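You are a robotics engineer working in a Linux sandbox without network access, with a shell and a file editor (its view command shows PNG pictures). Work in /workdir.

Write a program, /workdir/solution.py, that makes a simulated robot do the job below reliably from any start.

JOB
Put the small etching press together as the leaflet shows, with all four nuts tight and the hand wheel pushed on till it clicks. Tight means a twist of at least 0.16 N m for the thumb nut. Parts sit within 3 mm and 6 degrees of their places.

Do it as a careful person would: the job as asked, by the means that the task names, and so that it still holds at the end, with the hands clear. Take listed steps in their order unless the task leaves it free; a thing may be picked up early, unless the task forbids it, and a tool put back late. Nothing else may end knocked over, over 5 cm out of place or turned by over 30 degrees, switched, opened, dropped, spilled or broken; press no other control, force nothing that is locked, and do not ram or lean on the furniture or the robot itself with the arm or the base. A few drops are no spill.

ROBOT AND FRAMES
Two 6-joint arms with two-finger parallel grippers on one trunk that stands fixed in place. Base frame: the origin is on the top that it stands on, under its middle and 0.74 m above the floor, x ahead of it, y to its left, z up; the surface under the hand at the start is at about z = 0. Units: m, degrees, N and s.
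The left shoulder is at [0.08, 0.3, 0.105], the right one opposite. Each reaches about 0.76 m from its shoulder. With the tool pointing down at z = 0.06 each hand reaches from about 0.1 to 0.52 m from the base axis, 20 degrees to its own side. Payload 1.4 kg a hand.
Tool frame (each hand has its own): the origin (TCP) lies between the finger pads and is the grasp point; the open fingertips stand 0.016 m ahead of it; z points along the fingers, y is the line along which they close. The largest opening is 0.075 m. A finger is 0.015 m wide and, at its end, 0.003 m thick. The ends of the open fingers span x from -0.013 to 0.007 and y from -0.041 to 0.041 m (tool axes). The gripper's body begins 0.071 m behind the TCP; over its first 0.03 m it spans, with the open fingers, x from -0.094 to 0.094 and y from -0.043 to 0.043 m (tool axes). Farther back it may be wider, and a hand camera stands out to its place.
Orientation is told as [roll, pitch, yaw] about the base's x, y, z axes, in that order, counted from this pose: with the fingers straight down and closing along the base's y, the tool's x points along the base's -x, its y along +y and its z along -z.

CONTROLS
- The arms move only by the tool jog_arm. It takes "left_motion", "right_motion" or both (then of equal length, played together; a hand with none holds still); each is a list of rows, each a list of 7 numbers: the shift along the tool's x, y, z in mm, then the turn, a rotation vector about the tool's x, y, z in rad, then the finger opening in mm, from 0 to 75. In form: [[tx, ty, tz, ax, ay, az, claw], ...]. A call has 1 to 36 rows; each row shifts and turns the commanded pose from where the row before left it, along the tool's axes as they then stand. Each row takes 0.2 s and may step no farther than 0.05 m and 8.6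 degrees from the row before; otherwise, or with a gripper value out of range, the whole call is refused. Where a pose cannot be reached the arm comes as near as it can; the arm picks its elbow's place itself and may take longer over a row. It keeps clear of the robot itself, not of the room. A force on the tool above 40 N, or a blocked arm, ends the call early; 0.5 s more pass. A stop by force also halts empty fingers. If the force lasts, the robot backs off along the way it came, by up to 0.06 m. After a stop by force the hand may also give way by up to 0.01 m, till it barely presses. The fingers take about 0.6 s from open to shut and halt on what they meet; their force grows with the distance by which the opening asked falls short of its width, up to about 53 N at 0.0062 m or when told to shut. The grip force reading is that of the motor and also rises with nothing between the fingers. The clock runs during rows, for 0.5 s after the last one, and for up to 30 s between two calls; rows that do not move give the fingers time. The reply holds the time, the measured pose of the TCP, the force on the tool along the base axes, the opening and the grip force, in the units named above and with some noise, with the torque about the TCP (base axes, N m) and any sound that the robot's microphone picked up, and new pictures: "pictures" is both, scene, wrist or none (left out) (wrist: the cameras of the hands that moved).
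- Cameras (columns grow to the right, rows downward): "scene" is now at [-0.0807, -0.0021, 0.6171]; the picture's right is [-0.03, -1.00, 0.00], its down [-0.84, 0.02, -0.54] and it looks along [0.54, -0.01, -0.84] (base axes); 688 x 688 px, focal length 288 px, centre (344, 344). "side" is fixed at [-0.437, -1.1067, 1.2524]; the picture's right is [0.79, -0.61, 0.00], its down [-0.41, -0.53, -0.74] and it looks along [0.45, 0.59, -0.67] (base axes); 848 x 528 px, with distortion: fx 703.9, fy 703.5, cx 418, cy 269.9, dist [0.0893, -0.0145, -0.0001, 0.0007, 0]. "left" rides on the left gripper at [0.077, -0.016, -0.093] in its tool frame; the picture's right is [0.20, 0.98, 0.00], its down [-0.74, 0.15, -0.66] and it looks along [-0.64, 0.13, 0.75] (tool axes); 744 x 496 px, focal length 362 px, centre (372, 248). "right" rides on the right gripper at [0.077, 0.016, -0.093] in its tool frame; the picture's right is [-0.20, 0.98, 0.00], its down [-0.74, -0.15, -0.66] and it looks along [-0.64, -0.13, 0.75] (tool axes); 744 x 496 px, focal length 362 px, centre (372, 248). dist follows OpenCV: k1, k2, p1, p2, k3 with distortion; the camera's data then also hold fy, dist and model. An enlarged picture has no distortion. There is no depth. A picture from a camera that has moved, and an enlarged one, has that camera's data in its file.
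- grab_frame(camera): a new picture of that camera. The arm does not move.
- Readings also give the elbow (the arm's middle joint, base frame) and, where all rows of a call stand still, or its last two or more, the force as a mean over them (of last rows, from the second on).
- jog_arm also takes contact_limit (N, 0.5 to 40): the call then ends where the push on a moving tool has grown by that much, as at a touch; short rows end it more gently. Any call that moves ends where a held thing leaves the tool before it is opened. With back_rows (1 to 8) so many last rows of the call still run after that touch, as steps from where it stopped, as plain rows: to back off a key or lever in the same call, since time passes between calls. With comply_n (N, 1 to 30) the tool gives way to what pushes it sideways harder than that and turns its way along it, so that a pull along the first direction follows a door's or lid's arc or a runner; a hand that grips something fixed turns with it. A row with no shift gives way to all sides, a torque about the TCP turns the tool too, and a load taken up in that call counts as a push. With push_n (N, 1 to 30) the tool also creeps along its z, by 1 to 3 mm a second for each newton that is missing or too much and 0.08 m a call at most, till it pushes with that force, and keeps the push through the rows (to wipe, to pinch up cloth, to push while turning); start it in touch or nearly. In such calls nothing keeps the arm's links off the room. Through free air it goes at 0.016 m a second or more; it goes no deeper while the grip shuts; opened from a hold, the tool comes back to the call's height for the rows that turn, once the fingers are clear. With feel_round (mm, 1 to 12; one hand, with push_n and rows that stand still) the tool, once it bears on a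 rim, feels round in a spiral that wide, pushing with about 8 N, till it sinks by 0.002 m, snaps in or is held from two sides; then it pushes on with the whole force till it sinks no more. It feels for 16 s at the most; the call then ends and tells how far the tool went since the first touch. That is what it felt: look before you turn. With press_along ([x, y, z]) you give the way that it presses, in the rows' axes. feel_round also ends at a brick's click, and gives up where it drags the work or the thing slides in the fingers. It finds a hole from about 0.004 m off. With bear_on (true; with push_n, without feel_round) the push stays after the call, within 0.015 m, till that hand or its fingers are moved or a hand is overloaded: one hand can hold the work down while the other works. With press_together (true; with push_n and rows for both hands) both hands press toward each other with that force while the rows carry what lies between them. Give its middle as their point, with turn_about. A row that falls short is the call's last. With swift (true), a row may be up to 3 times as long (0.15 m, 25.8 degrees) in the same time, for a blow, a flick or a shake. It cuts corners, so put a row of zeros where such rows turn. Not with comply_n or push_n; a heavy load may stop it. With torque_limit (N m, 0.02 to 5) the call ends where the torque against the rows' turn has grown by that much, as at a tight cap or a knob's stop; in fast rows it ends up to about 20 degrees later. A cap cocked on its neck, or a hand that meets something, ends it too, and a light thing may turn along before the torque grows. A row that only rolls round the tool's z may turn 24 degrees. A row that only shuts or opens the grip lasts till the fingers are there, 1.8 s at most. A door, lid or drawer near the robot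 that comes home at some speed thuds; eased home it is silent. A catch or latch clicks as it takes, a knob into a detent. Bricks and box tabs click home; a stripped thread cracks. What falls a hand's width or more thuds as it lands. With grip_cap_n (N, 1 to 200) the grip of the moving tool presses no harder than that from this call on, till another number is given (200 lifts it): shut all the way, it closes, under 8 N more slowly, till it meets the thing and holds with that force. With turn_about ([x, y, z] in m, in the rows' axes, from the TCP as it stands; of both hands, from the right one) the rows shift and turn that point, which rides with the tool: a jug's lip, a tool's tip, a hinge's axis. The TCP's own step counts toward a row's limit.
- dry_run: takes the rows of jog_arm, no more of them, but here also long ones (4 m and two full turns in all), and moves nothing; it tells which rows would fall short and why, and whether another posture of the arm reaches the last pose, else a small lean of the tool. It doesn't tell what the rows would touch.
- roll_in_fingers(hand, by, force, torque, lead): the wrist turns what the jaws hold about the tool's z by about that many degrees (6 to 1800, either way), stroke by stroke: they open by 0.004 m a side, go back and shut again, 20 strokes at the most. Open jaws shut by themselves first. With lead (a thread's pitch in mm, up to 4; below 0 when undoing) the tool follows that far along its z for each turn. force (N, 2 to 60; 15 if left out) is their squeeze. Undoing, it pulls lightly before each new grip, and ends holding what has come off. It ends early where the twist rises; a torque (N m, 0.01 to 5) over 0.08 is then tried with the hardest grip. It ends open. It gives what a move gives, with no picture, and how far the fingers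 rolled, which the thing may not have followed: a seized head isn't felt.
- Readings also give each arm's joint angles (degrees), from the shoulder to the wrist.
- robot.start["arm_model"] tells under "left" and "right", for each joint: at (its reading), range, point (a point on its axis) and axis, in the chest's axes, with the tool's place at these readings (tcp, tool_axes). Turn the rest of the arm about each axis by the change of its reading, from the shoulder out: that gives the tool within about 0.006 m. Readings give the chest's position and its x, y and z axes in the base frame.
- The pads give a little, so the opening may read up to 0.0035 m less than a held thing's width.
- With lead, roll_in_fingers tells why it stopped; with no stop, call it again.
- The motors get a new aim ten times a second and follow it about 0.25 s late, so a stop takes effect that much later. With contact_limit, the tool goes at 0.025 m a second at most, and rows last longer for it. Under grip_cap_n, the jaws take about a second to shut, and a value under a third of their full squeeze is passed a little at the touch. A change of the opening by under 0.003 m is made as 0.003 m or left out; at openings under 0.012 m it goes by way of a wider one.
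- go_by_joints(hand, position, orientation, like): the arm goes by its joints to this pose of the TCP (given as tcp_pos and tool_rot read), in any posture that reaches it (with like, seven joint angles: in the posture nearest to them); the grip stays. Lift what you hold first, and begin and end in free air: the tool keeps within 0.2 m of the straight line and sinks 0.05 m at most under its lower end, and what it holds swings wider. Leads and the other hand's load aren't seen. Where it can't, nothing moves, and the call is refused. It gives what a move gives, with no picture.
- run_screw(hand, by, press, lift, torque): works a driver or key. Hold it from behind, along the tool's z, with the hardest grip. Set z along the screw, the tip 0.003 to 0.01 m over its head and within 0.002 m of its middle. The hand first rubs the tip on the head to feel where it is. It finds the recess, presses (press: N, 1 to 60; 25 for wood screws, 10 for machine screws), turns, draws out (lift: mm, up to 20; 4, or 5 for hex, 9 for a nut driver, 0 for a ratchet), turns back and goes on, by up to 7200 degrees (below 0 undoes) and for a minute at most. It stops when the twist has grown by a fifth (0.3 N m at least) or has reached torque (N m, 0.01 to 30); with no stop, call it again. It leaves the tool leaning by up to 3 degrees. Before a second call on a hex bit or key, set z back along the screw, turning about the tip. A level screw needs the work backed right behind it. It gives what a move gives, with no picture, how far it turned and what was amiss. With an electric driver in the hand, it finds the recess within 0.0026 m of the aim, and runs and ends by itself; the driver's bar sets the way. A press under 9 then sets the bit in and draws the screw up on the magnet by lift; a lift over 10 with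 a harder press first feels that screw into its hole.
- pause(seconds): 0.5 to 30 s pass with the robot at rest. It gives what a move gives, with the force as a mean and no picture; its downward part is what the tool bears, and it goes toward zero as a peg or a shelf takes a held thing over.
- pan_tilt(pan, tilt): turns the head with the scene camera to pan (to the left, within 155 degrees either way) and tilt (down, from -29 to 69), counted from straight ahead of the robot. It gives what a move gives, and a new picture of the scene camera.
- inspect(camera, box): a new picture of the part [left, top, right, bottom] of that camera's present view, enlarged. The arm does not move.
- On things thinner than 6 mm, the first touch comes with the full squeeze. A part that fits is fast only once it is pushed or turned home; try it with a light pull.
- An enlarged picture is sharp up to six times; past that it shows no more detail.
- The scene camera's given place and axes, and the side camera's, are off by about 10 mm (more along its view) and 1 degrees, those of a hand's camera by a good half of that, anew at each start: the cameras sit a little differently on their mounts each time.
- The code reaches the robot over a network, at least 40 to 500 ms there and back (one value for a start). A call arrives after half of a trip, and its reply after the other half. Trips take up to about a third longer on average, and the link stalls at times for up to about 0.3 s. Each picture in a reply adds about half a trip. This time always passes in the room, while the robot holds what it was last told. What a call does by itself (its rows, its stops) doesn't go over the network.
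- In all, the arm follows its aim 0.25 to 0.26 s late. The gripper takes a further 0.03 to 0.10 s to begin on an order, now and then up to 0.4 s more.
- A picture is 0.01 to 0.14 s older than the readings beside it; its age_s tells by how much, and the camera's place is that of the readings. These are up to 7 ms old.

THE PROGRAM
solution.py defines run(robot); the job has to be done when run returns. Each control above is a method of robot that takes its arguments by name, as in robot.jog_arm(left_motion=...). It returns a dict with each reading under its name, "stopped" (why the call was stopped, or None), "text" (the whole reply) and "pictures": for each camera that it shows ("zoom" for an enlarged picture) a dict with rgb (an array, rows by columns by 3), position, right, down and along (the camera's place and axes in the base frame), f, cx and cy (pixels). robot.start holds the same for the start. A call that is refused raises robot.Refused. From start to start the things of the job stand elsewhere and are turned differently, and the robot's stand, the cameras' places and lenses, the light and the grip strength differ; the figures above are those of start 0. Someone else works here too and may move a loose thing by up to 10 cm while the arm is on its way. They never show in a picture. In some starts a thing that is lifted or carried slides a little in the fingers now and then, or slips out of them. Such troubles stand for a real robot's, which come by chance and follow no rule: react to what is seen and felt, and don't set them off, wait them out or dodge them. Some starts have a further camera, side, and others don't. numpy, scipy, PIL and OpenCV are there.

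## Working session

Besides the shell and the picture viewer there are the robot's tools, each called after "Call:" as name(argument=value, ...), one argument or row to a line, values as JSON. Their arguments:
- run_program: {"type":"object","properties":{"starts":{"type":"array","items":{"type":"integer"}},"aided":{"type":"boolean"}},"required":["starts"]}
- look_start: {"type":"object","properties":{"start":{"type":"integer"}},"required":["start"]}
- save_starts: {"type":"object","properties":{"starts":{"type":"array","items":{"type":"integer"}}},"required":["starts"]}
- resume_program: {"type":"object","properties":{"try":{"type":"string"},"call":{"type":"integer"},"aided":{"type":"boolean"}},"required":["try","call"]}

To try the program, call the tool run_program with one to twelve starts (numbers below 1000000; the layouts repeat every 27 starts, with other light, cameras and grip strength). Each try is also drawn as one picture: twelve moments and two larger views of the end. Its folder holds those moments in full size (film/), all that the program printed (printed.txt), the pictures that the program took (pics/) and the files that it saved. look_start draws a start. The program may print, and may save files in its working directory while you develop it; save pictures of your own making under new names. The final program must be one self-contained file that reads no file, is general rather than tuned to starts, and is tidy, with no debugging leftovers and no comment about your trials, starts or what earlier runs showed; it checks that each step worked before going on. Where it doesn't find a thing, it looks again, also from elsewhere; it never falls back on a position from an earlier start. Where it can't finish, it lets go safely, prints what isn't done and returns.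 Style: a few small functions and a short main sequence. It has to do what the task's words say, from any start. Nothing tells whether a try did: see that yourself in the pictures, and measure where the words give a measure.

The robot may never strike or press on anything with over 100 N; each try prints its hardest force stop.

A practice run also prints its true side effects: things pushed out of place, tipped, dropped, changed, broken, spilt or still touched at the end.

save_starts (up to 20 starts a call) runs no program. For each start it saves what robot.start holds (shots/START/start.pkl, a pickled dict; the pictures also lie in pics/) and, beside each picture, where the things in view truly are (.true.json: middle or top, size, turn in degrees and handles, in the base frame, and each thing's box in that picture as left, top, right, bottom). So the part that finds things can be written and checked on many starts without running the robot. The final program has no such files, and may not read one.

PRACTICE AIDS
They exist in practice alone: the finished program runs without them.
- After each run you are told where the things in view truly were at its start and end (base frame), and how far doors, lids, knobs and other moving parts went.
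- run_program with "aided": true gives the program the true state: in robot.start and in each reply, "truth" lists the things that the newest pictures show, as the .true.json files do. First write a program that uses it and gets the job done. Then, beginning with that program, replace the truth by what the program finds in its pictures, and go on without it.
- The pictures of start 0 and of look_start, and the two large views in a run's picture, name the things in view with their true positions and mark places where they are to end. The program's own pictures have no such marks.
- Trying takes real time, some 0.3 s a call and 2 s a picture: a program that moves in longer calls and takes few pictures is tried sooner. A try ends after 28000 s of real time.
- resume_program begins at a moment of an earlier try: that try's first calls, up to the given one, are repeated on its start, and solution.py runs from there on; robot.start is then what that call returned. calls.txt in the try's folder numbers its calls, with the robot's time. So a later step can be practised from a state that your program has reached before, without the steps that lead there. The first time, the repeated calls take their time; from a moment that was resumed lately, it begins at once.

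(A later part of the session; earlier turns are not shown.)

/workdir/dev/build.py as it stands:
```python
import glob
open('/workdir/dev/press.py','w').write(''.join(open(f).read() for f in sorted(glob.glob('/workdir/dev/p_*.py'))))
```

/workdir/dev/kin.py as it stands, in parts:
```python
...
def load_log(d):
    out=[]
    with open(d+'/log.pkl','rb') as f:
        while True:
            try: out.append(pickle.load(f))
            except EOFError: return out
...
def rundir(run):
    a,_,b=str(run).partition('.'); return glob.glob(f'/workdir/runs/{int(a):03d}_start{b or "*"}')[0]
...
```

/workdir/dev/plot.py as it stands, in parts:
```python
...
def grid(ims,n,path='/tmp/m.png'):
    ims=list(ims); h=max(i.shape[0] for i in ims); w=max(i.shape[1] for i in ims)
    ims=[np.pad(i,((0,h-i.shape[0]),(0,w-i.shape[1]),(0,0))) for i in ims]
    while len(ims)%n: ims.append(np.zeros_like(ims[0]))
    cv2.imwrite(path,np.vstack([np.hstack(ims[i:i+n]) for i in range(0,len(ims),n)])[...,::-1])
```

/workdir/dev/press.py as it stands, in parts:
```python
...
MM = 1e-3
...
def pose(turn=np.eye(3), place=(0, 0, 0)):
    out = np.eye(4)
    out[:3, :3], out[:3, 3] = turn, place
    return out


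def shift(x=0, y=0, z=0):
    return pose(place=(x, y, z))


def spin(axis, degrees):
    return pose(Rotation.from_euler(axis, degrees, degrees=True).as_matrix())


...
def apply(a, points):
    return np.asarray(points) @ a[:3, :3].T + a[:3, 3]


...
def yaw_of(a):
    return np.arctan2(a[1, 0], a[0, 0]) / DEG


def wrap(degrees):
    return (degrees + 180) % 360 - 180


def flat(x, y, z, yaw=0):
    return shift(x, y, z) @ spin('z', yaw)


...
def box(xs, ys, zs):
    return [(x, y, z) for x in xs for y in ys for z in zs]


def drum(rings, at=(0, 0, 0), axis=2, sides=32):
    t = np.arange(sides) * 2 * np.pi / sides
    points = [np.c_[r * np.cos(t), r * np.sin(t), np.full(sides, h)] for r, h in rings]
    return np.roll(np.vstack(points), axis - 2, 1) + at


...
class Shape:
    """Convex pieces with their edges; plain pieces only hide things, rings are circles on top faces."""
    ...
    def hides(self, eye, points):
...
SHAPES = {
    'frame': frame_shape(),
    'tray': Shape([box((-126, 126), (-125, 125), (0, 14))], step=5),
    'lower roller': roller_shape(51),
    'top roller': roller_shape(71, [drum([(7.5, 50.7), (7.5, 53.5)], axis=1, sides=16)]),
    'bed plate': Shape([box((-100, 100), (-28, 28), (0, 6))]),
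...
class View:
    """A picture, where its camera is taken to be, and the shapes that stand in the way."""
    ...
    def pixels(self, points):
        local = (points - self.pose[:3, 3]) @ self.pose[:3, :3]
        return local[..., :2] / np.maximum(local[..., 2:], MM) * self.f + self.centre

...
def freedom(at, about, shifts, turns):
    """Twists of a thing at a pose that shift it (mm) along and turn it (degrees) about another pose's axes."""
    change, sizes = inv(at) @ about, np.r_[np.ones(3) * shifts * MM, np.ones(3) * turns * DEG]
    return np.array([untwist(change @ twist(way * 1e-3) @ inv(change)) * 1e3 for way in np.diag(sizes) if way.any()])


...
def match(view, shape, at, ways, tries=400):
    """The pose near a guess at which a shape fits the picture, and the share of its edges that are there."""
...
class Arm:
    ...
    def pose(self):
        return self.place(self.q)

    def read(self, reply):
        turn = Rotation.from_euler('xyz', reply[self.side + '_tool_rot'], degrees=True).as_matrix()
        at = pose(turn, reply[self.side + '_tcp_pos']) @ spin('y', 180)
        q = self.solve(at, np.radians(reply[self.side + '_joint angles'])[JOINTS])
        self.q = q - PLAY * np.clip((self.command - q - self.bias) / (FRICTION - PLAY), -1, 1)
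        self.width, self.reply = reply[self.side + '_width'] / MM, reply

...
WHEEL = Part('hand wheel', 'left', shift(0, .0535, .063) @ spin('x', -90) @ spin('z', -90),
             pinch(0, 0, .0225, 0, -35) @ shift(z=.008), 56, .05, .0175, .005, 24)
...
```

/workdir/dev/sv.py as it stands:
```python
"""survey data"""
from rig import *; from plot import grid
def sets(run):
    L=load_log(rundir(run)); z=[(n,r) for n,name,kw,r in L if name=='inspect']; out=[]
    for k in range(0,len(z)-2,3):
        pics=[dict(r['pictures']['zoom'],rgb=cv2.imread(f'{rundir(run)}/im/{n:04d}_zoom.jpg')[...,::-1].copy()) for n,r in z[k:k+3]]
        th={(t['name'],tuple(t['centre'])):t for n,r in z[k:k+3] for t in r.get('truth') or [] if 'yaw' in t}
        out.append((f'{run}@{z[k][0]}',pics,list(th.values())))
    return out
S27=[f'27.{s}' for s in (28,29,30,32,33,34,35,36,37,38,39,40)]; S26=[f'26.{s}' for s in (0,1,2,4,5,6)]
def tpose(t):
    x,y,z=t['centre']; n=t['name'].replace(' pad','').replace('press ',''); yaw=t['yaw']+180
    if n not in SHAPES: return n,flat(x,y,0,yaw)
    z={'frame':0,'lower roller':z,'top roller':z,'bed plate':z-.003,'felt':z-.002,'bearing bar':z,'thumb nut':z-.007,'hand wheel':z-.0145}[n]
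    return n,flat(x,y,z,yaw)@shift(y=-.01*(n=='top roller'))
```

View /tmp/m.png

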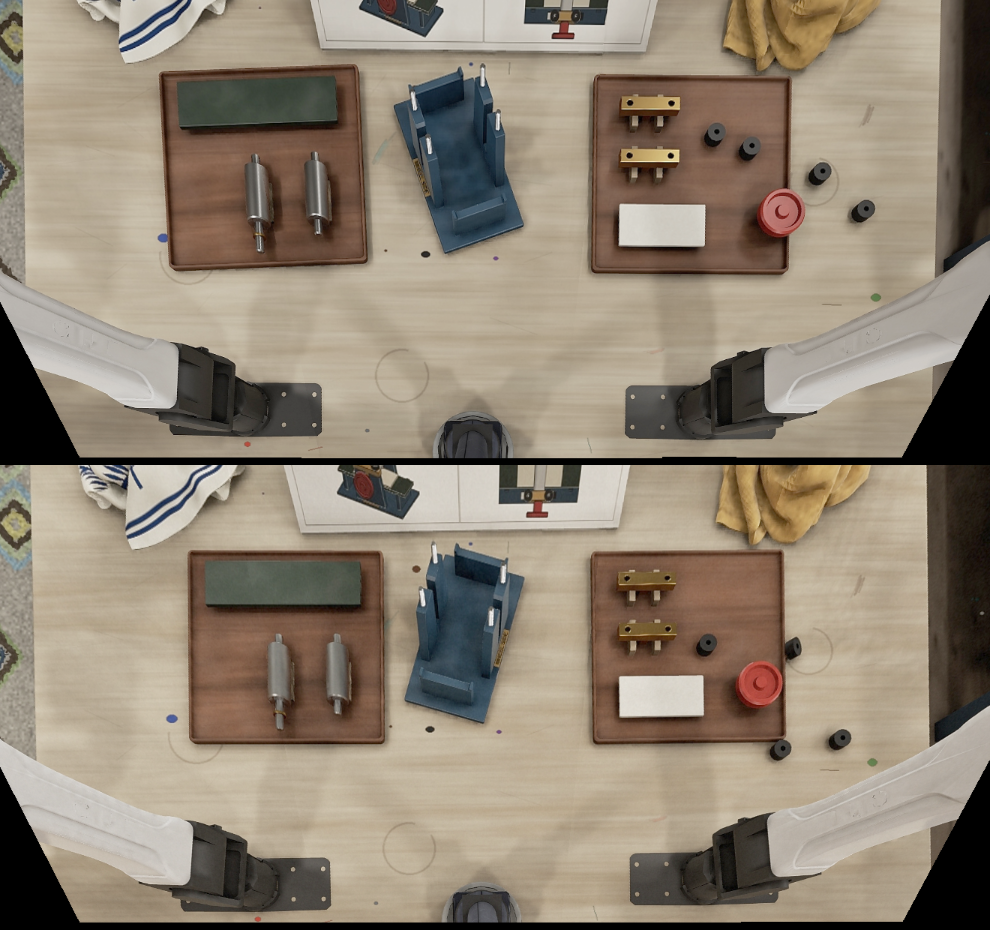

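```bash
cd /workdir/dev; cat > p_4find.py <<'E'
# ---------------------------------------------------------------- finding things

# Against the table's: log of red to green, of blue to green and of brightness; then how far each strays.
COLOURS = {
    'table': (0, 0, -.2, .08, .06, .35), 'shade': (.2, -.1, -1.8, .2, .16, .5), 'brown': (.3, -.09, -.85, .13, .09, .4),
    'blue': (-.49, .41, -1.25, .22, .15, .6), 'grey': (-.06, .12, -1.1, .1, .08, .7),
    'green': (-.24, 0, -1, .1, .1, .45), 'white': (-.07, .13, .3, .08, .07, .2),
    'brass': (.15, -.6, -.5, .15, .25, .8), 'red': (.78, .06, -.55, .3, .12, .6),
}
LOOKS = {  # colour, the height at which each lies, and the height of its middle
    'frame': ('blue', 0, .025), 'tray': ('brown', 0, .01), 'bed plate': ('green', .013, .016), 'felt': ('white', .013, .015),
    'hand wheel': ('red', .003, .025), 'bearing bar': ('brass', .016, .022), 'lower roller': ('grey', .019, .019),
    'thumb nut': ('grey', .002, .011),
}
TABLE = np.dstack(np.meshgrid(np.arange(.62, 0, -MM), np.arange(.64, -.68, -MM), 0, indexing='ij'))


def leaning(at):
    """A round part as it may lean on a tray's rim."""
    return [at @ spin('z', turn) @ shift(z=.003) @ spin('x', 22) @ spin('z', -turn) for turn in range(0, 360, 60)]


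def best(fits):
    return max(fits, key=lambda fit: fit[1])


class Overhead(View):
    """Pictures taken from one place, redrawn as one that looks straight down, and sorted by colour."""

    def __init__(self, views):
        eye, rgb = views[0].pose[:3, 3], np.zeros(TABLE.shape, np.uint8)
        for view in views:
            cv2.remap(view.rgb, np.float32(view.pixels(TABLE)), None, cv2.INTER_LINEAR, rgb, cv2.BORDER_TRANSPARENT)
        cy, cx, _ = (TABLE[0, 0] - eye) / MM + .5
        super().__init__(dict(rgb=rgb, f=eye[2] / MM, cx=cx, cy=cy), flat(*eye, -90) @ spin('x', 180))
        red, green, blue = np.log(self.smooth[::2, ::2] + 3).transpose(2, 0, 1)
        tint, self.open = np.dstack([red - green, blue - green, (red + green + blue) / 3]), rgb[::2, ::2].max(2)
        shown = tint[self.open > 0]
        tint -= np.median(shown[shown[:, 2] > np.quantile(shown[:, 2], .6)], 0)
        costs = [(((tint - c[:3]) / c[3:]) ** 2 / 2 + np.log(c[3:])).sum(2) for c in COLOURS.values()]
        self.colours = np.array(list(COLOURS))[np.argmin(costs, 0)]

    def cover(self, points):
        """Look for nothing more where these points appear."""
        cv2.fillConvexPoly(self.open, cv2.convexHull(np.int32(self.pixels(points) / 2 + .5)), 0)

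    def blobs(self, name, count):
        """Poses at which a thing's footprint covers its colour and its surroundings do not, and how well."""
        (colour, height, middle), corners, merits = LOOKS[name], SHAPES[name].corners, []
        size, eye = int(norm(corners[:, :2], axis=1).max() / .002) + 6, self.pose[:3, 3]
        patches = np.float32((self.colours == colour) & (self.open > 0))
        for yaw in range(0, 180, 10):
            inside = np.zeros((2 * size + 1,) * 2, np.float32)
            outline = size - apply(spin('z', yaw), corners)[:, 1::-1] / .002
            cv2.fillConvexPoly(inside, cv2.convexHull(np.int32(outline.round())), 1)
            ring = cv2.dilate(inside, np.ones((9, 9))) - inside
            merits.append(cv2.filter2D(patches, -1, inside / inside.sum() - ring / ring.sum()))
        places = eye + (TABLE[::2, ::2] - eye) * (1 - middle / eye[2])
        merit = np.max(merits, 0) * (np.abs(places[..., :2] - (.3, 0)) < (.23, .62)).all(2)
        for _ in range(count):
            cell = np.unravel_index(merit.argmax(), merit.shape)
            if merit[cell] > .15:
                yield flat(*places[cell][:2], height, 10 * np.argmax([m[cell] for m in merits])), merit[cell]
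            merit[norm(places - places[cell], axis=2) < size * .0015] = 0

    def fit(self, shape, guess, spread=1, lean=0):
        ways = np.vstack([freedom(guess, guess, (4 * spread, 4 * spread, 0), (lean, lean, 4 * spread)),
                          freedom(guess, shift(*self.pose[:3, 3]), (0, 0, 10), 0)])
        return match(self, shape, guess, ways, 200 * spread ** 2)

    def find(self, name, count):
        """The likeliest poses of a kind of part, by colour and edges together."""
        shape, fits, found = SHAPES[name], [], []
        for guess, merit in self.blobs(name, count + 5):
            seen, score = self.fit(shape, guess)
            if name == 'thumb nut' and score < .8:
                seen, score = best([(seen, score + .05)] + [self.fit(shape, at, 1, 5) for at in leaning(guess)])
            fits.append((seen, merit + score, guess[2, 3]))
        self.fits = fits
        for seen, merit, height in sorted(fits, key=lambda fit: -fit[1]):
            column, row = np.int32(self.pixels(apply(seen, shape.corners.mean(0))) / 2)
            if merit > 1.15 and len(found) < count and self.open[row, column]:
                self.cover(apply(seen, shape.corners))
                found.append(self.sunk(seen, height))
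        return found

    def sunk(self, seen, height):
        """A pose, moved along the line of sight to a height."""
        eye = self.pose[:3, 3]
        return pose(seen[:3, :3], eye + (seen[:3, 3] - eye) * (eye[2] - height) / (eye[2] - seen[2, 3]))


def head_view(robot):
    """The table in three enlarged pictures of the head's camera."""
    scene, tiles = View(robot.pan_tilt(pan=0, tilt=57)['pictures']['scene']), []
    for y in (.38, -.02, -.42):
        half = .4 * scene.f
        middle = np.clip(scene.pixels(np.array([.27, y, 0])), half, scene.size - half)
        tiles.append(robot.inspect(camera='scene', box=np.int32([*middle - half, *middle + half]).tolist()))
    return Overhead([View(tile['pictures']['zoom']) for tile in tiles])


E
python3 build.py
cat > sv4.py <<'E'
from sv import *
import time
N={'bed plate':1,'felt':1,'hand wheel':1,'bearing bar':2,'lower roller':2,'thumb nut':4}
def err(at,T,name):
    c=[(norm(a[:2,3]-at[:2,3]),a) for n,a in T if name[-4:] in n]
    if not c: return None
    a=min(c,key=lambda v:v[0])[1]; return np.r_[(at[:2,3]-a[:2,3])*1e3,(yaw_of(at)-yaw_of(a)+90)%180-90].round().astype(int).tolist()
for run in (S27+S26)[int(sys.argv[1]):int(sys.argv[2])]:
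    tag,pics,th=sets(run)[0]; t0=time.time(); top=Overhead([View(p) for p in pics]); T=[tpose(t) for t in th]
    g,m=next(top.blobs('frame',1)); fs=[top.fit(SHAPES['frame'],g@spin('z',y),2) for y in (0,-20,20,90,45,-45)]
    at,s=best(fs); print(run,'frame guess',err(g,T,'frame'),round(m,2),[round(f[1],2) for f in fs],'fit',err(top.sunk(at,0),T,'frame'),err(at,T,'frame'),round(at[2,3]*1e3),'trays',[err(g,T,'tray') for g,m in top.blobs('tray',2)])
    top.cover(apply(at,SHAPES['frame'].corners)); out=[]
    for name,c in N.items():
        f=top.find(name,c); out.append(f'{name[-4:]}{len(f)-c or ""} '+' '.join(str(err(a,T,name)[:2]).replace(' ','') if err(a,T,name) else '?' for a in f))
        if name in('lower roller','thumb nut'): out.append(str(sorted([round(float(v[1]),2) for v in top.fits])[::-1][:c+1]))
        if name=='lower roller':
            out.append(str([[round(float(top.fit(SHAPES[n],a@spin('z',y))[1]),2) for n,y in (('lower roller',0),('top roller',0),('top roller',180))] for a in f]))
    print('   ',' '.join(out),round(time.time()-t0))
E
python3 sv4.py 0 9 > /tmp/a.txt & python3 sv4.py 9 18 > /tmp/b.txt; wait; cat /tmp/a.txt /tmp/b.txt | sed 's/np.float64//g'
```

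```text
27.28 frame guess [2, -4, -10] 0.66 [(0.83), (0.26), (0.83), (0.22), (0.55), (0.2)] fit [19, 7, -1] [10, 7, -1] 12 trays [[11, 10, 0], [-26, 15, 17]]
    late [25,13] felt [15,4] heel [16,0]  bar [17,3] [19,2] ller [19,11] [22,12] [1.36, 1.31, 0.91] [[0.74, 0.61, 0.6], [0.74, 0.71, 0.56]]  nut [20,0] [12,3] [19,-1] [13,1] [1.88, 1.87, 1.87, 1.83, 1.07] 8
27.29 frame guess [-23, -13, -3] 0.74 [(0.92), (0.92), (0.92), (0.23), (0.3), (0.31)] fit [-9, -13, 0] [-8, -14, 0] -2 trays [[-12, -5, -90], [-60, -15, -3]]
    late [-7,-14] felt [-12,-12] heel [-12,-10]  bar [-13,-13] [-12,-13] ller [-7,-12] [-6,-13] [1.41, 1.33, 0.89] [[0.67, 0.61, 0.52], [0.67, 0.64, 0.5]]  nut [-10,-14] [-16,-10] [-15,-11] [-17,-11] [1.81, 1.75, 1.67, 1.6, 1.12] 8
27.30 frame guess [-11, 15, 7] 0.67 [(0.9), (0.9), (0.9), (0.25), (0.24), (0.29)] fit [4, 5, 1] [5, 5, 1] -1 trays [[8, 12, -90], [-49, 0, 1]]
    late [2,6] felt [7,5] heel [10,4]  bar [6,6] [6,7] ller [3,4] [0,3] [1.3, 1.25, 0.83] [[0.69, 0.58, 0.56], [0.75, 0.73, 0.58]]  nut [9,8] [8,7] [10,5] [8,9] [1.77, 1.74, 1.73, 1.3, 1.08] 10
27.32 frame guess [-24, -14, -12] 0.66 [(0.86), (0.32), (0.86), (0.22), (0.41), (0.24)] fit [-5, -4, 1] [-8, -4, 1] 4 trays [[-4, 2, -89], [-54, 498, 1]]
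    late [-5,0] felt [-3,-6] heel [-5,-7]  bar [-4,-5] [-4,-4] ller [-5,-1] [-4,-3] [1.32, 1.29, 0.81] [[0.77, 0.76, 0.62], [0.72, 0.59, 0.58]]  nut [-1,-7] [-5,-6] [-5,-4] [-5,-4] [1.86, 1.8, 1.79, 1.78, 1.07] 9
27.33 frame guess [-8, 25, 4] 0.69 [(0.84), (0.84), (0.84), (0.21), (0.23), (0.84)] fit [5, 24, 0] [8, 24, 0] -5 trays [[0, 36, -90], [-36, 19, 0]]
    late [6,25] felt [4,27] heel [6,27]  bar [2,28] [3,27] ller-2  [0.82, 0.79, 0.79] []  nut [4,31] [3,33] [0,34] [0,34] [1.74, 1.71, 1.66, 1.65, 1.16] 9
27.34 frame guess [-25, -5, -1] 0.79 [(0.86), (0.86), (0.83), (0.18), (0.31), (0.28)] fit [-11, -6, -1] [-6, -6, -1] -6 trays [[-10, 3, -90], [-48, 479, 0]]
    late [-14,-9] felt [-11,-3] heel [-10,-1]  bar [-11,-4] [-11,-5] ller-1 [-11,-9] [1.17, 0.8, 0.77] [[0.71, 0.61, 0.55]]  nut-1 [-8,-5] [-8,-6] [-11,-3] [1.85, 1.83, 1.77, 1.13, 1.03] 9
27.35 frame guess [-9, -3, 3] 0.66 [(0.85), (0.84), (0.85), (0.23), (0.3), (0.36)] fit [5, 1, 0] [6, 1, 0] -1 trays [[2, -10, -90], [46, 5, -4]]
    late [1,0] felt [7,-3] heel [11,-7]  bar [9,-2] [9,-2] ller-2  [0.82, 0.77, 0.75] []  nut [14,-5] [14,-6] [12,-7] [10,-6] [1.86, 1.82, 1.77, 1.74, 0.97] 9
27.36 frame guess [5, -3, -2] 0.72 [(0.83), (0.82), (0.83), (0.25), (0.83), (0.29)] fit [22, -4, 0] [12, -4, 0] 14 trays [[17, -74, 50], [-27, 5, 19]]
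    late [26,2] felt [19,-8] heel [16,-6]  bar [21,-8] [23,-8] ller [-21,6] [21,1] [1.34, 1.28, 0.98] [[0.78, 0.72, 0.6], [0.75, 0.61, 0.6]]  nut [14,-8] [21,-11] [24,-13] [19,-12] [1.76, 1.72, 1.62, 1.55, 0.97] 9
27.37 frame guess [-22, 3, -4] 0.74 [(0.88), (0.68), (0.88), (0.24), (0.3), (0.32)] fit [-7, 4, -1] [-9, 4, -1] 2 trays [[-13, -521, 1], [-17, 0, 1]]
    late [-6,7] felt [-9,4] heel [-10,4]  bar [-8,4] [-8,4] ller [-6,7] [-6,6] [1.34, 1.31, 0.88] [[0.71, 0.69, 0.57], [0.69, 0.55, 0.52]]  nut [-7,3] [-7,2] [-12,5] [-12,6] [1.88, 1.85, 1.78, 1.78, 1.0] 10
27.38 frame guess [-21, 14, 0] 0.62 [(0.88), (0.88), (0.88), (0.19), (0.26), (0.25)] fit [-9, 16, 0] [-19, 13, 0] 17 trays [[-43, 83, 8], [-21, -575, 88]]
    late [-5,25] felt [-11,9] heel [-14,10]  bar [-8,10] [-9,10] ller-2  [0.97, 0.84, 0.7] []  nut [-14,6] [-10,6] [-12,7] [-11,7] [1.76, 1.73, 1.71, 1.64, 1.19] 8
27.39 frame guess [-19, 2, 0] 0.68 [(0.9), (0.9), (0.9), (0.26), (0.29), (0.23)] fit [-5, 2, -1] [-5, 2, -1] 0 trays [[-8, -559, 87], [-55, 4, 17]]
    late [-3,2] felt [-8,2] heel [-10,3]  bar [-7,1] [-7,0] ller [-4,4] [-214,-775] [1.25, 1.16, 1.13] [[0.69, 0.56, 0.54], [0.62, 0.46, 0.55]]  nut [-6,-1] [-5,-1] [-11,1] [-11,0] [1.84, 1.82, 1.77, 1.73, 1.16] 9
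27.40 frame guess [-18, -15, 1] 0.81 [(0.88), (0.88), (0.78), (0.23), (0.36), (0.28)] fit [-4, -14, 0] [3, -15, 0] -11 trays [[-8, 0, 85], [-52, -26, -4]]
    late [-8,-20] felt [-4,-10] heel [-1,-11]  bar [-6,-11] [-5,-12] ller-2  [0.89, 0.83, 0.73] []  nut [-2,-11] [-3,-11] [-4,-7] [-6,-6] [1.8, 1.79, 1.76, 1.73, 1.02] 10
26.0 frame guess [4, 0, 2] 0.66 [(0.8), (0.81), (0.8), (0.24), (0.24), (0.24)] fit [15, 0, 0] [25, 1, 0] -14 trays [[51, 148, 0], [-29, -11, 3]]
    late [19,-5] felt [13,4] heel [14,8]  bar [12,4] [12,4] ller-2  [1.08, 0.81, 0.81] []  nut [14,4] [8,14] [7,10] [9,12] [1.82, 1.74, 1.72, 1.22, 1.11] 9
26.1 frame guess [-8, 19, 0] 0.72 [(0.83), (0.84), (0.85), (0.19), (0.24), (0.31)] fit [6, 23, 1] [7, 23, 1] -2 trays [[13, 32, -90], [-50, 23, 17]]
    late [0,25] felt [11,23] heel [16,23]  bar [11,24] [11,26] ller-1 [1,21] [1.26, 1.15, 0.89] [[0.77, 0.59, 0.59]]  nut [-1,-20] [16,25] [14,28] [16,29] [1.9, 1.85, 1.78, 1.76, 1.22] 9
26.2 frame guess [-2, 6, -3] 0.72 [(0.87), (0.87), (0.87), (0.24), (0.3), (0.3)] fit [13, 6, 0] [9, 6, 0] 4 trays [[2, 12, 0], [-39, 11, 17]]
    late [14,8] felt [10,6] heel [8,8]  bar [12,5] [11,5] ller-1 [14,8] [1.21, 1.11, 0.91] [[0.68, 0.56, 0.55]]  nut [9,5] [13,3] [7,6] [9,4] [1.72, 1.72, 1.71, 1.58, 1.2] 9
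26.4 frame guess [-14, 15, 4] 0.6 [(0.88), (0.88), (0.88), (0.19), (0.3), (0.88)] fit [-1, 13, 1] [-6, 14, 1] 8 trays [[-2, 17, 0], [-75, 548, 0]]
    late [-3,19] felt [1,9] heel [1,8]  bar [2,11] [3,12] ller [-4,17] [-2,16] [1.35, 1.21, 0.89] [[0.78, 0.77, 0.55], [0.67, 0.49, 0.52]]  nut [6,7] [4,10] [2,9] [6,7] [1.86, 1.8, 1.79, 1.72, 0.99] 9
26.5 frame guess [-7, -3, -12] 0.7 [(0.88), (0.36), (0.87), (0.23), (0.85), (0.24)] fit [3, 5, -1] [11, 4, -1] -11 trays [[-4, 11, 1], [-38, 499, 1]]
    late [12,-2] felt [0,10] heel [1,13]  bar [-2,8] [-4,7] ller [10,1] [8,2] [1.47, 1.35, 0.93] [[0.78, 0.7, 0.66], [0.6, 0.46, 0.47]]  nut [-2,10] [-7,18] [-3,17] [-9,15] [1.8, 1.77, 1.75, 1.67, 1.26] 9
26.6 frame guess [-14, -1, 4] 0.73 [(0.93), (0.93), (0.93), (0.22), (0.27), (0.68)] fit [-2, 0, 1] [1, 0, 1] -4 trays [[2, 6, -90], [-4, -6, -90]]
    late [-5,-2] felt [0,1] heel [4,-1]  bar [1,1] [1,1] ller [-4,-3] [-3,-2] [1.28, 1.2, 0.86] [[0.78, 0.72, 0.62], [0.69, 0.61, 0.55]]  nut [1,2] [1,2] [2,2] [2,2] [1.8, 1.78, 1.78, 1.77, 1.05] 9
```

```bash
cd /workdir/dev; cat > sv3.py <<'E'
from sv import *
ims=[]; pal=dict(zip(COLOURS,[(200,190,160),(60,30,20),(120,70,40),(0,0,255),(150,150,150),(0,160,0),(255,255,255),(255,220,0),(255,0,0)]))
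for run in sys.argv[1:]:
    tag,pics,th=sets(run)[0]; top=Overhead([View(p) for p in pics])
    im=np.zeros(top.colours.shape+(3,),np.uint8)
    for c,v in pal.items(): im[top.colours==c]=v
    im=cv2.resize(im,None,fx=2,fy=2,interpolation=0)
    for g,m in top.blobs('lower roller',8): u=top.pixels(g[:3,3]).astype(int); cv2.putText(im,f'{m:.2f}',tuple(u),0,.6,(255,0,255),2)
    ims+= [cv2.resize(a[50:,:],None,fx=.5,fy=.5,interpolation=cv2.INTER_AREA) for a in (top.rgb,im)]
grid(ims,2)
E
python3 sv3.py 27.33 27.35 27.38 26.0
```

```text
(no output)
```

View /tmp/m.png

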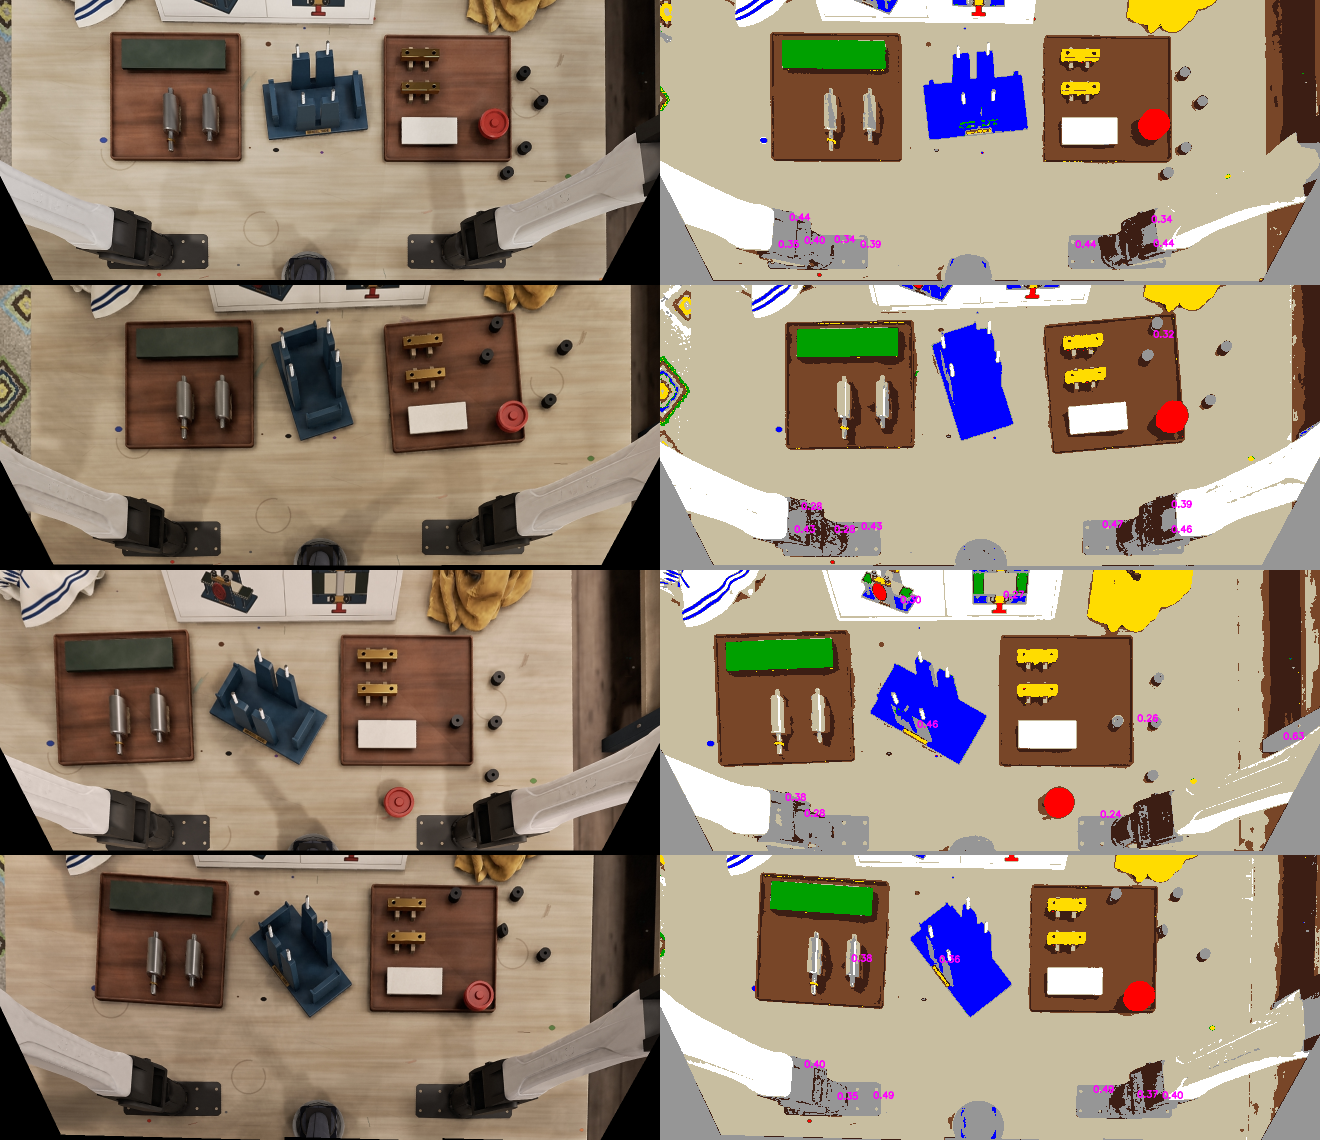

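```bash
cd /workdir/dev; python3 - <<'E'
s=open('p_4find.py').read()
a=s.index("LOOKS = {"); b=s.index("TABLE = ")
s=s[:a]+'''LOOKS = {  # the colours that it may show, the height at which it lies, and the height of its middle
    'frame': (['blue'], 0, .02), 'tray': (['brown shade green white brass red'], 0, .01),
    'bed plate': (['green'], .013, .016), 'felt': (['white'], .013, .015), 'hand wheel': (['red'], .003, .025),
    'bearing bar': (['brass'], .016, .022), 'thumb nut': (['grey'], .002, .011),
    'lower roller': (['grey', 'grey white table'], .019, .019),
}
'''+s[b:]
s=s.replace("(colour, height, middle), corners, merits","(colours, height, middle), corners, merits")
s=s.replace("patches = np.float32((self.colours == colour) & (self.open > 0))","patches = np.float32(np.dstack([np.isin(self.colours, some.split()) for some in colours]))")
s=s.replace("merits.append(cv2.filter2D(patches, -1, inside / inside.sum() - ring / ring.sum()))","merits.append(np.atleast_3d(cv2.filter2D(patches, -1, inside / inside.sum() - ring / ring.sum())).max(2))")
s=s.replace("merit = np.max(merits, 0) * (np.abs","merit = np.max(merits, 0) * (self.open > 0) * (np.abs")
s=s.replace('''def head_view(robot):''','''def label_side(view, frame):
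    """How many more points on the frame's blue base have the yellow WHEEL SIDE label toward its +y than toward its -y."""
    points = MM * np.array(box(range(-20, 21, 2), (50.5, -50.5), (6.8,)))
    points = points[~SHAPES['frame'].hides(apply(inv(frame), view.pose[:3, 3]), points)]
    cells = np.int32(view.pixels(apply(frame, points)).round())
    shown = ((cells >= 0) & (cells < view.size)).all(1)
    red, _, blue = view.smooth[cells[shown, 1], cells[shown, 0]].T
    return np.sign(red - blue) @ np.sign(points[shown, 1])


def head_view(robot):''')
open('p_4find.py','w').write(s)
E
python3 build.py
cat > sv4.py <<'E'
from sv import *
import time
N={'bed plate':1,'felt':1,'hand wheel':1,'bearing bar':2,'lower roller':2,'thumb nut':4}
def err(at,T,name):
    c=[(norm(a[:2,3]-at[:2,3]),a) for n,a in T if name[-4:] in n]
    if not c: return None
    a=min(c,key=lambda v:v[0])[1]; return np.r_[(at[:2,3]-a[:2,3])*1e3,(yaw_of(at)-yaw_of(a)+45)%90-45].round().astype(int).tolist()
for run in (S27+S26)[int(sys.argv[1]):int(sys.argv[2])]:
    tag,pics,th=sets(run)[0]; t0=time.time(); top=Overhead([View(p) for p in pics]); T=[tpose(t) for t in th]
    T+=[tpose(t) for t in load_log(rundir(run))[0][3].get('truth') if 'tray' in t['name'] and 'yaw' in t]
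    for y in (.3,-.3): top.cover(apply(shift(.08,y),MM*np.array(drum([(75,0),(75,140)]))))
    g,m=next(top.blobs('frame',1)); fs=[top.fit(SHAPES['frame'],g@spin('z',y),2) for y in (0,-25,25)]
    at,s=best(fs); ft=[a for n,a in T if n=='frame'][0]
    if abs(wrap(yaw_of(ft)-yaw_of(at)))>90: at=at@spin('z',180)
    tf=[(m,*top.fit(SHAPES['tray'],g,2),g) for g,m in top.blobs('tray',3)]
    print(run,'frame',round(s,2),err(top.sunk(at,0),T,'frame'),'label',label_side(top,at),'trays',[(round(float(m),2),round(s,2),err(g,T,'tray'),err(top.sunk(a,0),T,'tray')) for m,a,s,g in tf])
    top.cover(apply(at,SHAPES['frame'].corners)); out=[]
    for name,c in N.items():
        f=top.find(name,c)
        if len(f)!=c: out.append(f'MISSING {name}')
        if name in('lower roller','thumb nut'): out.append(str(sorted([round(float(v[1]),2) for v in top.fits])[::-1][:c+1]))
        if name=='lower roller':
            out.append(str([[round(float(top.fit(SHAPES[n],a@spin('z',y))[1]),2) for n,y in (('lower roller',0),('top roller',0),('top roller',180))] for a in f]))
    print('   ',' '.join(out),round(time.time()-t0))
E
python3 sv4.py 0 9 > /tmp/a.txt & python3 sv4.py 9 18 > /tmp/b.txt; wait; cat /tmp/a.txt /tmp/b.txt | sed 's/np.float64//g'
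```

```text
27.28 frame 0.83 [19, 7, -1] label 21.0 trays [(0.47, (0.9), [6, 12, 0], [16, 3, -1]), (0.42, (0.93), [7, 2, -3], [21, 11, -1]), (0.29, (0.29), [-205, 265, 17], [-233, 256, -3])]
    [1.46, 1.45, 0.97] [[0.74, 0.71, 0.56], [0.75, 0.57, 0.59]] [1.87, 1.86, 1.86, 1.83, 1.02] 10
27.29 frame 0.92 [-9, -13, 0] label 21.0 trays [(0.64, (0.94), [-14, -3, 0], [-14, -9, -1]), (0.54, (0.95), [-11, -13, -3], [-8, -14, 0]), (0.3, (0.14), [11, -336, 0], [-31, -302, -1])]
    [1.41, 1.38, 0.97] [[0.67, 0.61, 0.52], [0.67, 0.64, 0.5]] [1.81, 1.75, 1.69, 1.6, 0.98] 9
27.30 frame 0.9 [4, 5, 1] label 21.0 trays [(0.6, (0.96), [6, 8, 0], [7, 6, 1]), (0.49, (0.88), [3, 12, 1], [-6, 5, 1]), (0.33, (0.1), [53, -340, 0], [44, -334, -23])]
    [1.47, 1.45, 0.89] [[0.74, 0.73, 0.58], [0.68, 0.58, 0.6]] [1.77, 1.75, 1.74, 1.3, 1.02] 9
27.32 frame 0.86 [-5, -4, 1] label 21.0 trays [(0.57, (0.75), [-8, 6, 1], [-9, -4, 0]), (0.53, (0.89), [-7, 8, 1], [-6, 1, 0]), (0.35, (0.08), [21, -325, 1], [1, -328, -14])]
    MISSING hand wheel [1.53, 1.48, 0.88] [[0.77, 0.76, 0.62], [0.72, 0.59, 0.58]] MISSING thumb nut [1.87, 1.79, 1.77, 1.57, 1.03] 9
27.33 frame 0.84 [5, 24, 0] label 21.0 trays [(0.79, (0.81), [0, 30, 0], [2, 31, 0]), (0.56, (0.83), [4, 17, 0], [4, 21, 0]), (0.31, (0.07), [17, -340, -30], [33, -334, -41])]
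    [1.51, 1.48, 0.94] [[0.77, 0.71, 0.62], [0.71, 0.6, 0.57]] [1.75, 1.72, 1.67, 1.66, 1.09] 9
27.34 frame 0.86 [-11, -6, -1] label 21.0 trays [(0.69, (0.89), [-13, -12, 2], [-13, -13, 0]), (0.55, (0.69), [-12, 5, 0], [-15, -3, 0]), (0.28, (0.28), [165, -153, 20], [179, -191, -1])]
    [1.39, 1.39, 1.14] [[0.71, 0.61, 0.55], [0.74, 0.7, 0.59]] MISSING thumb nut [1.85, 1.83, 1.77, 1.03, 0.83] 8
27.35 frame 0.85 [5, 1, 0] label 21.0 trays [(0.62, (0.81), [-2, 2, 0], [-3, -2, 0]), (0.51, (0.65), [7, 17, 6], [3, 1, 1]), (0.29, (0.29), [-217, 238, 10], [-232, 204, 0])]
    [1.48, 1.47, 0.88] [[0.73, 0.68, 0.59], [0.69, 0.57, 0.55]] [1.85, 1.82, 1.77, 1.75, 1.01] 9
27.36 frame 0.84 [22, -4, 0] label 21.0 trays [(0.49, (0.84), [23, 5, 0], [19, -7, 0]), (0.44, (0.97), [28, -8, -1], [23, 1, 0]), (0.29, (0.29), [31, -320, 0], [6, -264, -1])]
    [1.48, 1.4, 0.95] [[0.78, 0.72, 0.6], [0.69, 0.62, 0.6]] [1.76, 1.72, 1.62, 1.56, 1.01] 10
27.37 frame 0.89 [-7, 4, -1] label 21.0 trays [(0.58, (0.76), [-10, 14, 0], [-11, 9, 0]), (0.56, (0.71), [-9, 14, 1], [-12, 5, 0]), (0.25, (0.24), [-261, 211, -9], [-278, 221, -7])]
    MISSING hand wheel [1.52, 1.44, 0.93] [[0.71, 0.69, 0.57], [0.69, 0.55, 0.52]] [1.88, 1.85, 1.79, 1.78, 0.9] 9
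27.38 frame 0.88 [-9, 16, 0] label 21.0 trays [(0.48, (0.76), [-21, 19, 0], [-9, 9, 0]), (0.44, (0.86), [-21, 37, -2], [-14, 21, 0]), (0.34, (0.19), [-135, 122, -32], [-126, 135, -27])]
    [1.55, 1.44, 0.97] [[0.74, 0.72, 0.59], [0.7, 0.53, 0.56]] [1.73, 1.71, 1.65, 1.19, 1.08] 9
27.39 frame 0.9 [-5, 2, -1] label 21.0 trays [(0.53, (0.75), [-8, 14, 0], [-11, 4, -1]), (0.52, (0.81), [-6, 10, -3], [-9, 0, -1]), (0.38, (0.45), [19, -390, 0], [59, -467, 0])]
    MISSING hand wheel [1.45, 1.42, 1.08] [[0.68, 0.57, 0.55], [0.67, 0.61, 0.53]] [1.84, 1.82, 1.78, 1.73, 1.15] 9
27.40 frame 0.88 [-4, -14, 0] label 14.0 trays [(0.63, (0.9), [-10, -24, -4], [-6, -19, 0]), (0.62, (0.81), [-8, -4, -5], [-5, -4, 0]), (0.32, (0.27), [-199, 234, 6], [-197, 216, 23])]
    [1.5, 1.37, 0.9] [[0.79, 0.71, 0.65], [0.65, 0.5, 0.53]] [1.8, 1.8, 1.78, 1.74, 0.9] 9
26.0 frame 0.8 [15, 0, 0] label 21.0 trays [(0.76, (0.93), [11, 8, 0], [12, 8, -1]), (0.55, (0.82), [20, -7, 3], [18, -7, -1]), (0.3, (0.45), [73, -250, -10], [81, -305, -1])]
    [1.62, 1.5, 0.98] [[0.78, 0.74, 0.62], [0.7, 0.56, 0.54]] [1.82, 1.77, 1.73, 1.22, 0.82] 9
26.1 frame 0.85 [6, 23, 1] label 21.0 trays [(0.57, (0.92), [5, 28, 0], [12, 25, 1]), (0.48, (0.91), [-4, 25, 7], [-1, 21, 1]), (0.39, (0.12), [43, -340, 0], [50, -334, -1])]
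    [1.44, 1.41, 0.91] [[0.77, 0.6, 0.59], [0.72, 0.66, 0.49]] [1.9, 1.85, 1.76, 1.76, 1.02] 8
26.2 frame 0.87 [13, 6, 0] label 21.0 trays [(0.49, (0.81), [2, 14, 0], [10, 8, 0]), (0.43, (0.89), [1, 3, -3], [13, 9, 0]), (0.38, (0.11), [31, -338, 0], [48, -345, -21])]
    [1.4, 1.37, 1.02] [[0.69, 0.74, 0.55], [0.68, 0.56, 0.56]] [1.73, 1.72, 1.71, 1.59, 1.08] 9
26.4 frame 0.88 [-1, 13, 1] label 21.0 trays [(0.49, (0.85), [2, 21, 0], [1, 15, 1]), (0.44, (0.97), [-4, 6, -1], [-5, 19, 1]), (0.23, (0.31), [-262, -184, -40], [-242, -158, -41])]
    [1.55, 1.46, 0.93] [[0.78, 0.77, 0.55], [0.67, 0.49, 0.52]] [1.88, 1.81, 1.8, 1.73, 0.9] 10
26.5 frame 0.89 [3, 5, -1] label 21.0 trays [(0.79, (0.86), [-6, 11, 1], [-3, 10, -1]), (0.65, (0.89), [7, 0, 1], [8, 3, -1]), (0.27, (0.12), [37, -333, 41], [21, -304, 31])]
    [1.5, 1.36, 0.92] [[0.78, 0.7, 0.66], [0.6, 0.46, 0.47]] MISSING thumb nut [1.8, 1.77, 1.67, 1.34, 0.98] 10
26.6 frame 0.93 [-2, 0, 1] label 21.0 trays [(0.68, (0.98), [-6, -4, 0], [-5, -3, 0]), (0.6, (0.8), [0, -4, 0], [0, 3, 1]), (0.28, (0.17), [21, -332, 0], [2, -307, 25])]
    [1.51, 1.43, 0.91] [[0.78, 0.72, 0.62], [0.69, 0.61, 0.54]] MISSING thumb nut [1.8, 1.78, 1.78, 1.77, 0.99] 9
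```

```bash
cd /workdir/dev; cat > sv5.py <<'E'
from sv import *
TAIL=Shape([drum([(5,55),(5,70),(4,71)],axis=1,sides=16)],[drum([(5,30),(5,55)],axis=1,sides=16)],step=1)
COL=Shape([drum([(5,54),(5,70),(4,71)],axis=1,sides=16),drum([(7.5, 50.7), (7.5, 53.5)], axis=1, sides=16)],[drum([(5,30),(5,55)],axis=1,sides=16)],step=1)
N={'hand wheel':1,'lower roller':2,'thumb nut':4}
for run in (S27+S26)[int(sys.argv[1]):int(sys.argv[2])]:
    tag,pics,th=sets(run)[0]; top=Overhead([View(p) for p in pics]); T=[tpose(t) for t in th]
    tt=[a for n,a in T if n=='top roller'][0]
    for y in (.3,-.3): top.cover(apply(shift(.06,y),MM*np.array(drum([(45,0),(45,150)]))))
    ft=[a for n,a in T if n=='frame'][0]; top.cover(apply(ft,SHAPES['frame'].corners))
    out=[]
    for name,c in N.items():
        f=top.find(name,c)
        if len(f)!=c: out.append(f'MISSING {name}')
        if name=='thumb nut': out.append(str(sorted([round(float(v[1]),2) for v in top.fits])[::-1][c-1:c+1]))
        if name=='lower roller':
            for a in sorted(f,key=lambda a:norm(a[:2,3]-tt[:2,3])):
                for b in sorted([a,a@spin('z',180)],key=lambda b:-b[:3,1]@tt[:3,1]):
                    u=np.int32(top.pixels(apply(b,MM*np.array(box(range(-8,9,2),range(48,58,2),(5,)))))/2+.5)
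                    out.append('%.2f/%.2f/%d'%(match(top,TAIL,b,freedom(b,b,(1,1,0),0),30)[1],match(top,COL,b,freedom(b,b,(1,1,0),0),30)[1],(top.colours[u[:,1],u[:,0]]=='brass').sum()))
    print(run,' '.join(out))
E
python3 sv5.py 0 9 > /tmp/a.txt & python3 sv5.py 9 18 > /tmp/b.txt; wait; cat /tmp/a.txt /tmp/b.txt | sed 's/np.float64//g'
```

```text
27.28 0.69/0.69/11 0.04/0.09/0 0.05/0.20/0 0.00/0.04/0 [1.83, 0.98]
27.29 0.50/0.58/13 0.12/0.12/0 0.04/0.35/0 0.10/0.10/0 [1.6, 0.98]
27.30 0.59/0.54/11 0.00/0.02/0 0.00/0.22/0 0.00/0.04/0 [1.3, 1.02]
27.32 0.53/0.68/17 0.07/0.15/0 0.01/0.18/0 0.00/0.04/0 [1.77, 1.03]
27.33 0.54/0.70/16 0.06/0.07/0 0.00/0.24/0 0.00/0.01/0 [1.66, 1.09]
27.34 0.37/0.54/12 0.02/0.08/0 0.00/0.25/0 0.05/0.07/0 MISSING thumb nut [1.03, 0.83]
27.35 0.52/0.65/17 0.01/0.03/0 0.00/0.14/0 0.00/0.02/0 [1.75, 0.88]
27.36 0.60/0.60/16 0.04/0.10/0 0.06/0.22/0 0.00/0.04/0 [1.56, 1.02]
27.37 0.52/0.70/13 0.00/0.00/0 0.07/0.19/0 0.10/0.06/0 [1.78, 0.9]
27.38 0.62/0.69/19 0.00/0.04/0 0.09/0.26/0 0.00/0.12/0 [1.65, 1.19]
27.39 0.47/0.58/13 0.00/0.14/0 0.07/0.23/0 0.00/0.02/0 [1.73, 1.15]
27.40 0.41/0.53/9 0.23/0.17/0 0.00/0.18/0 0.00/0.02/0 [1.74, 0.89]
26.0 0.41/0.58/13 0.17/0.11/0 0.00/0.13/0 0.13/0.08/0 [1.22, 1.05]
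26.1 0.39/0.59/14 0.17/0.16/0 0.00/0.17/0 0.00/0.04/0 [1.76, 1.23]
26.2 0.39/0.68/11 0.12/0.17/0 0.04/0.25/0 0.08/0.13/0 [1.59, 1.08]
26.4 0.79/0.65/13 0.00/0.07/0 0.15/0.19/0 0.08/0.07/0 [1.73, 0.87]
26.5 0.32/0.44/10 0.16/0.10/0 0.03/0.21/0 0.00/0.04/0 [1.67, 1.05]
26.6 0.50/0.64/11 0.21/0.15/0 0.00/0.28/0 0.00/0.01/0 [1.77, 0.95]
```

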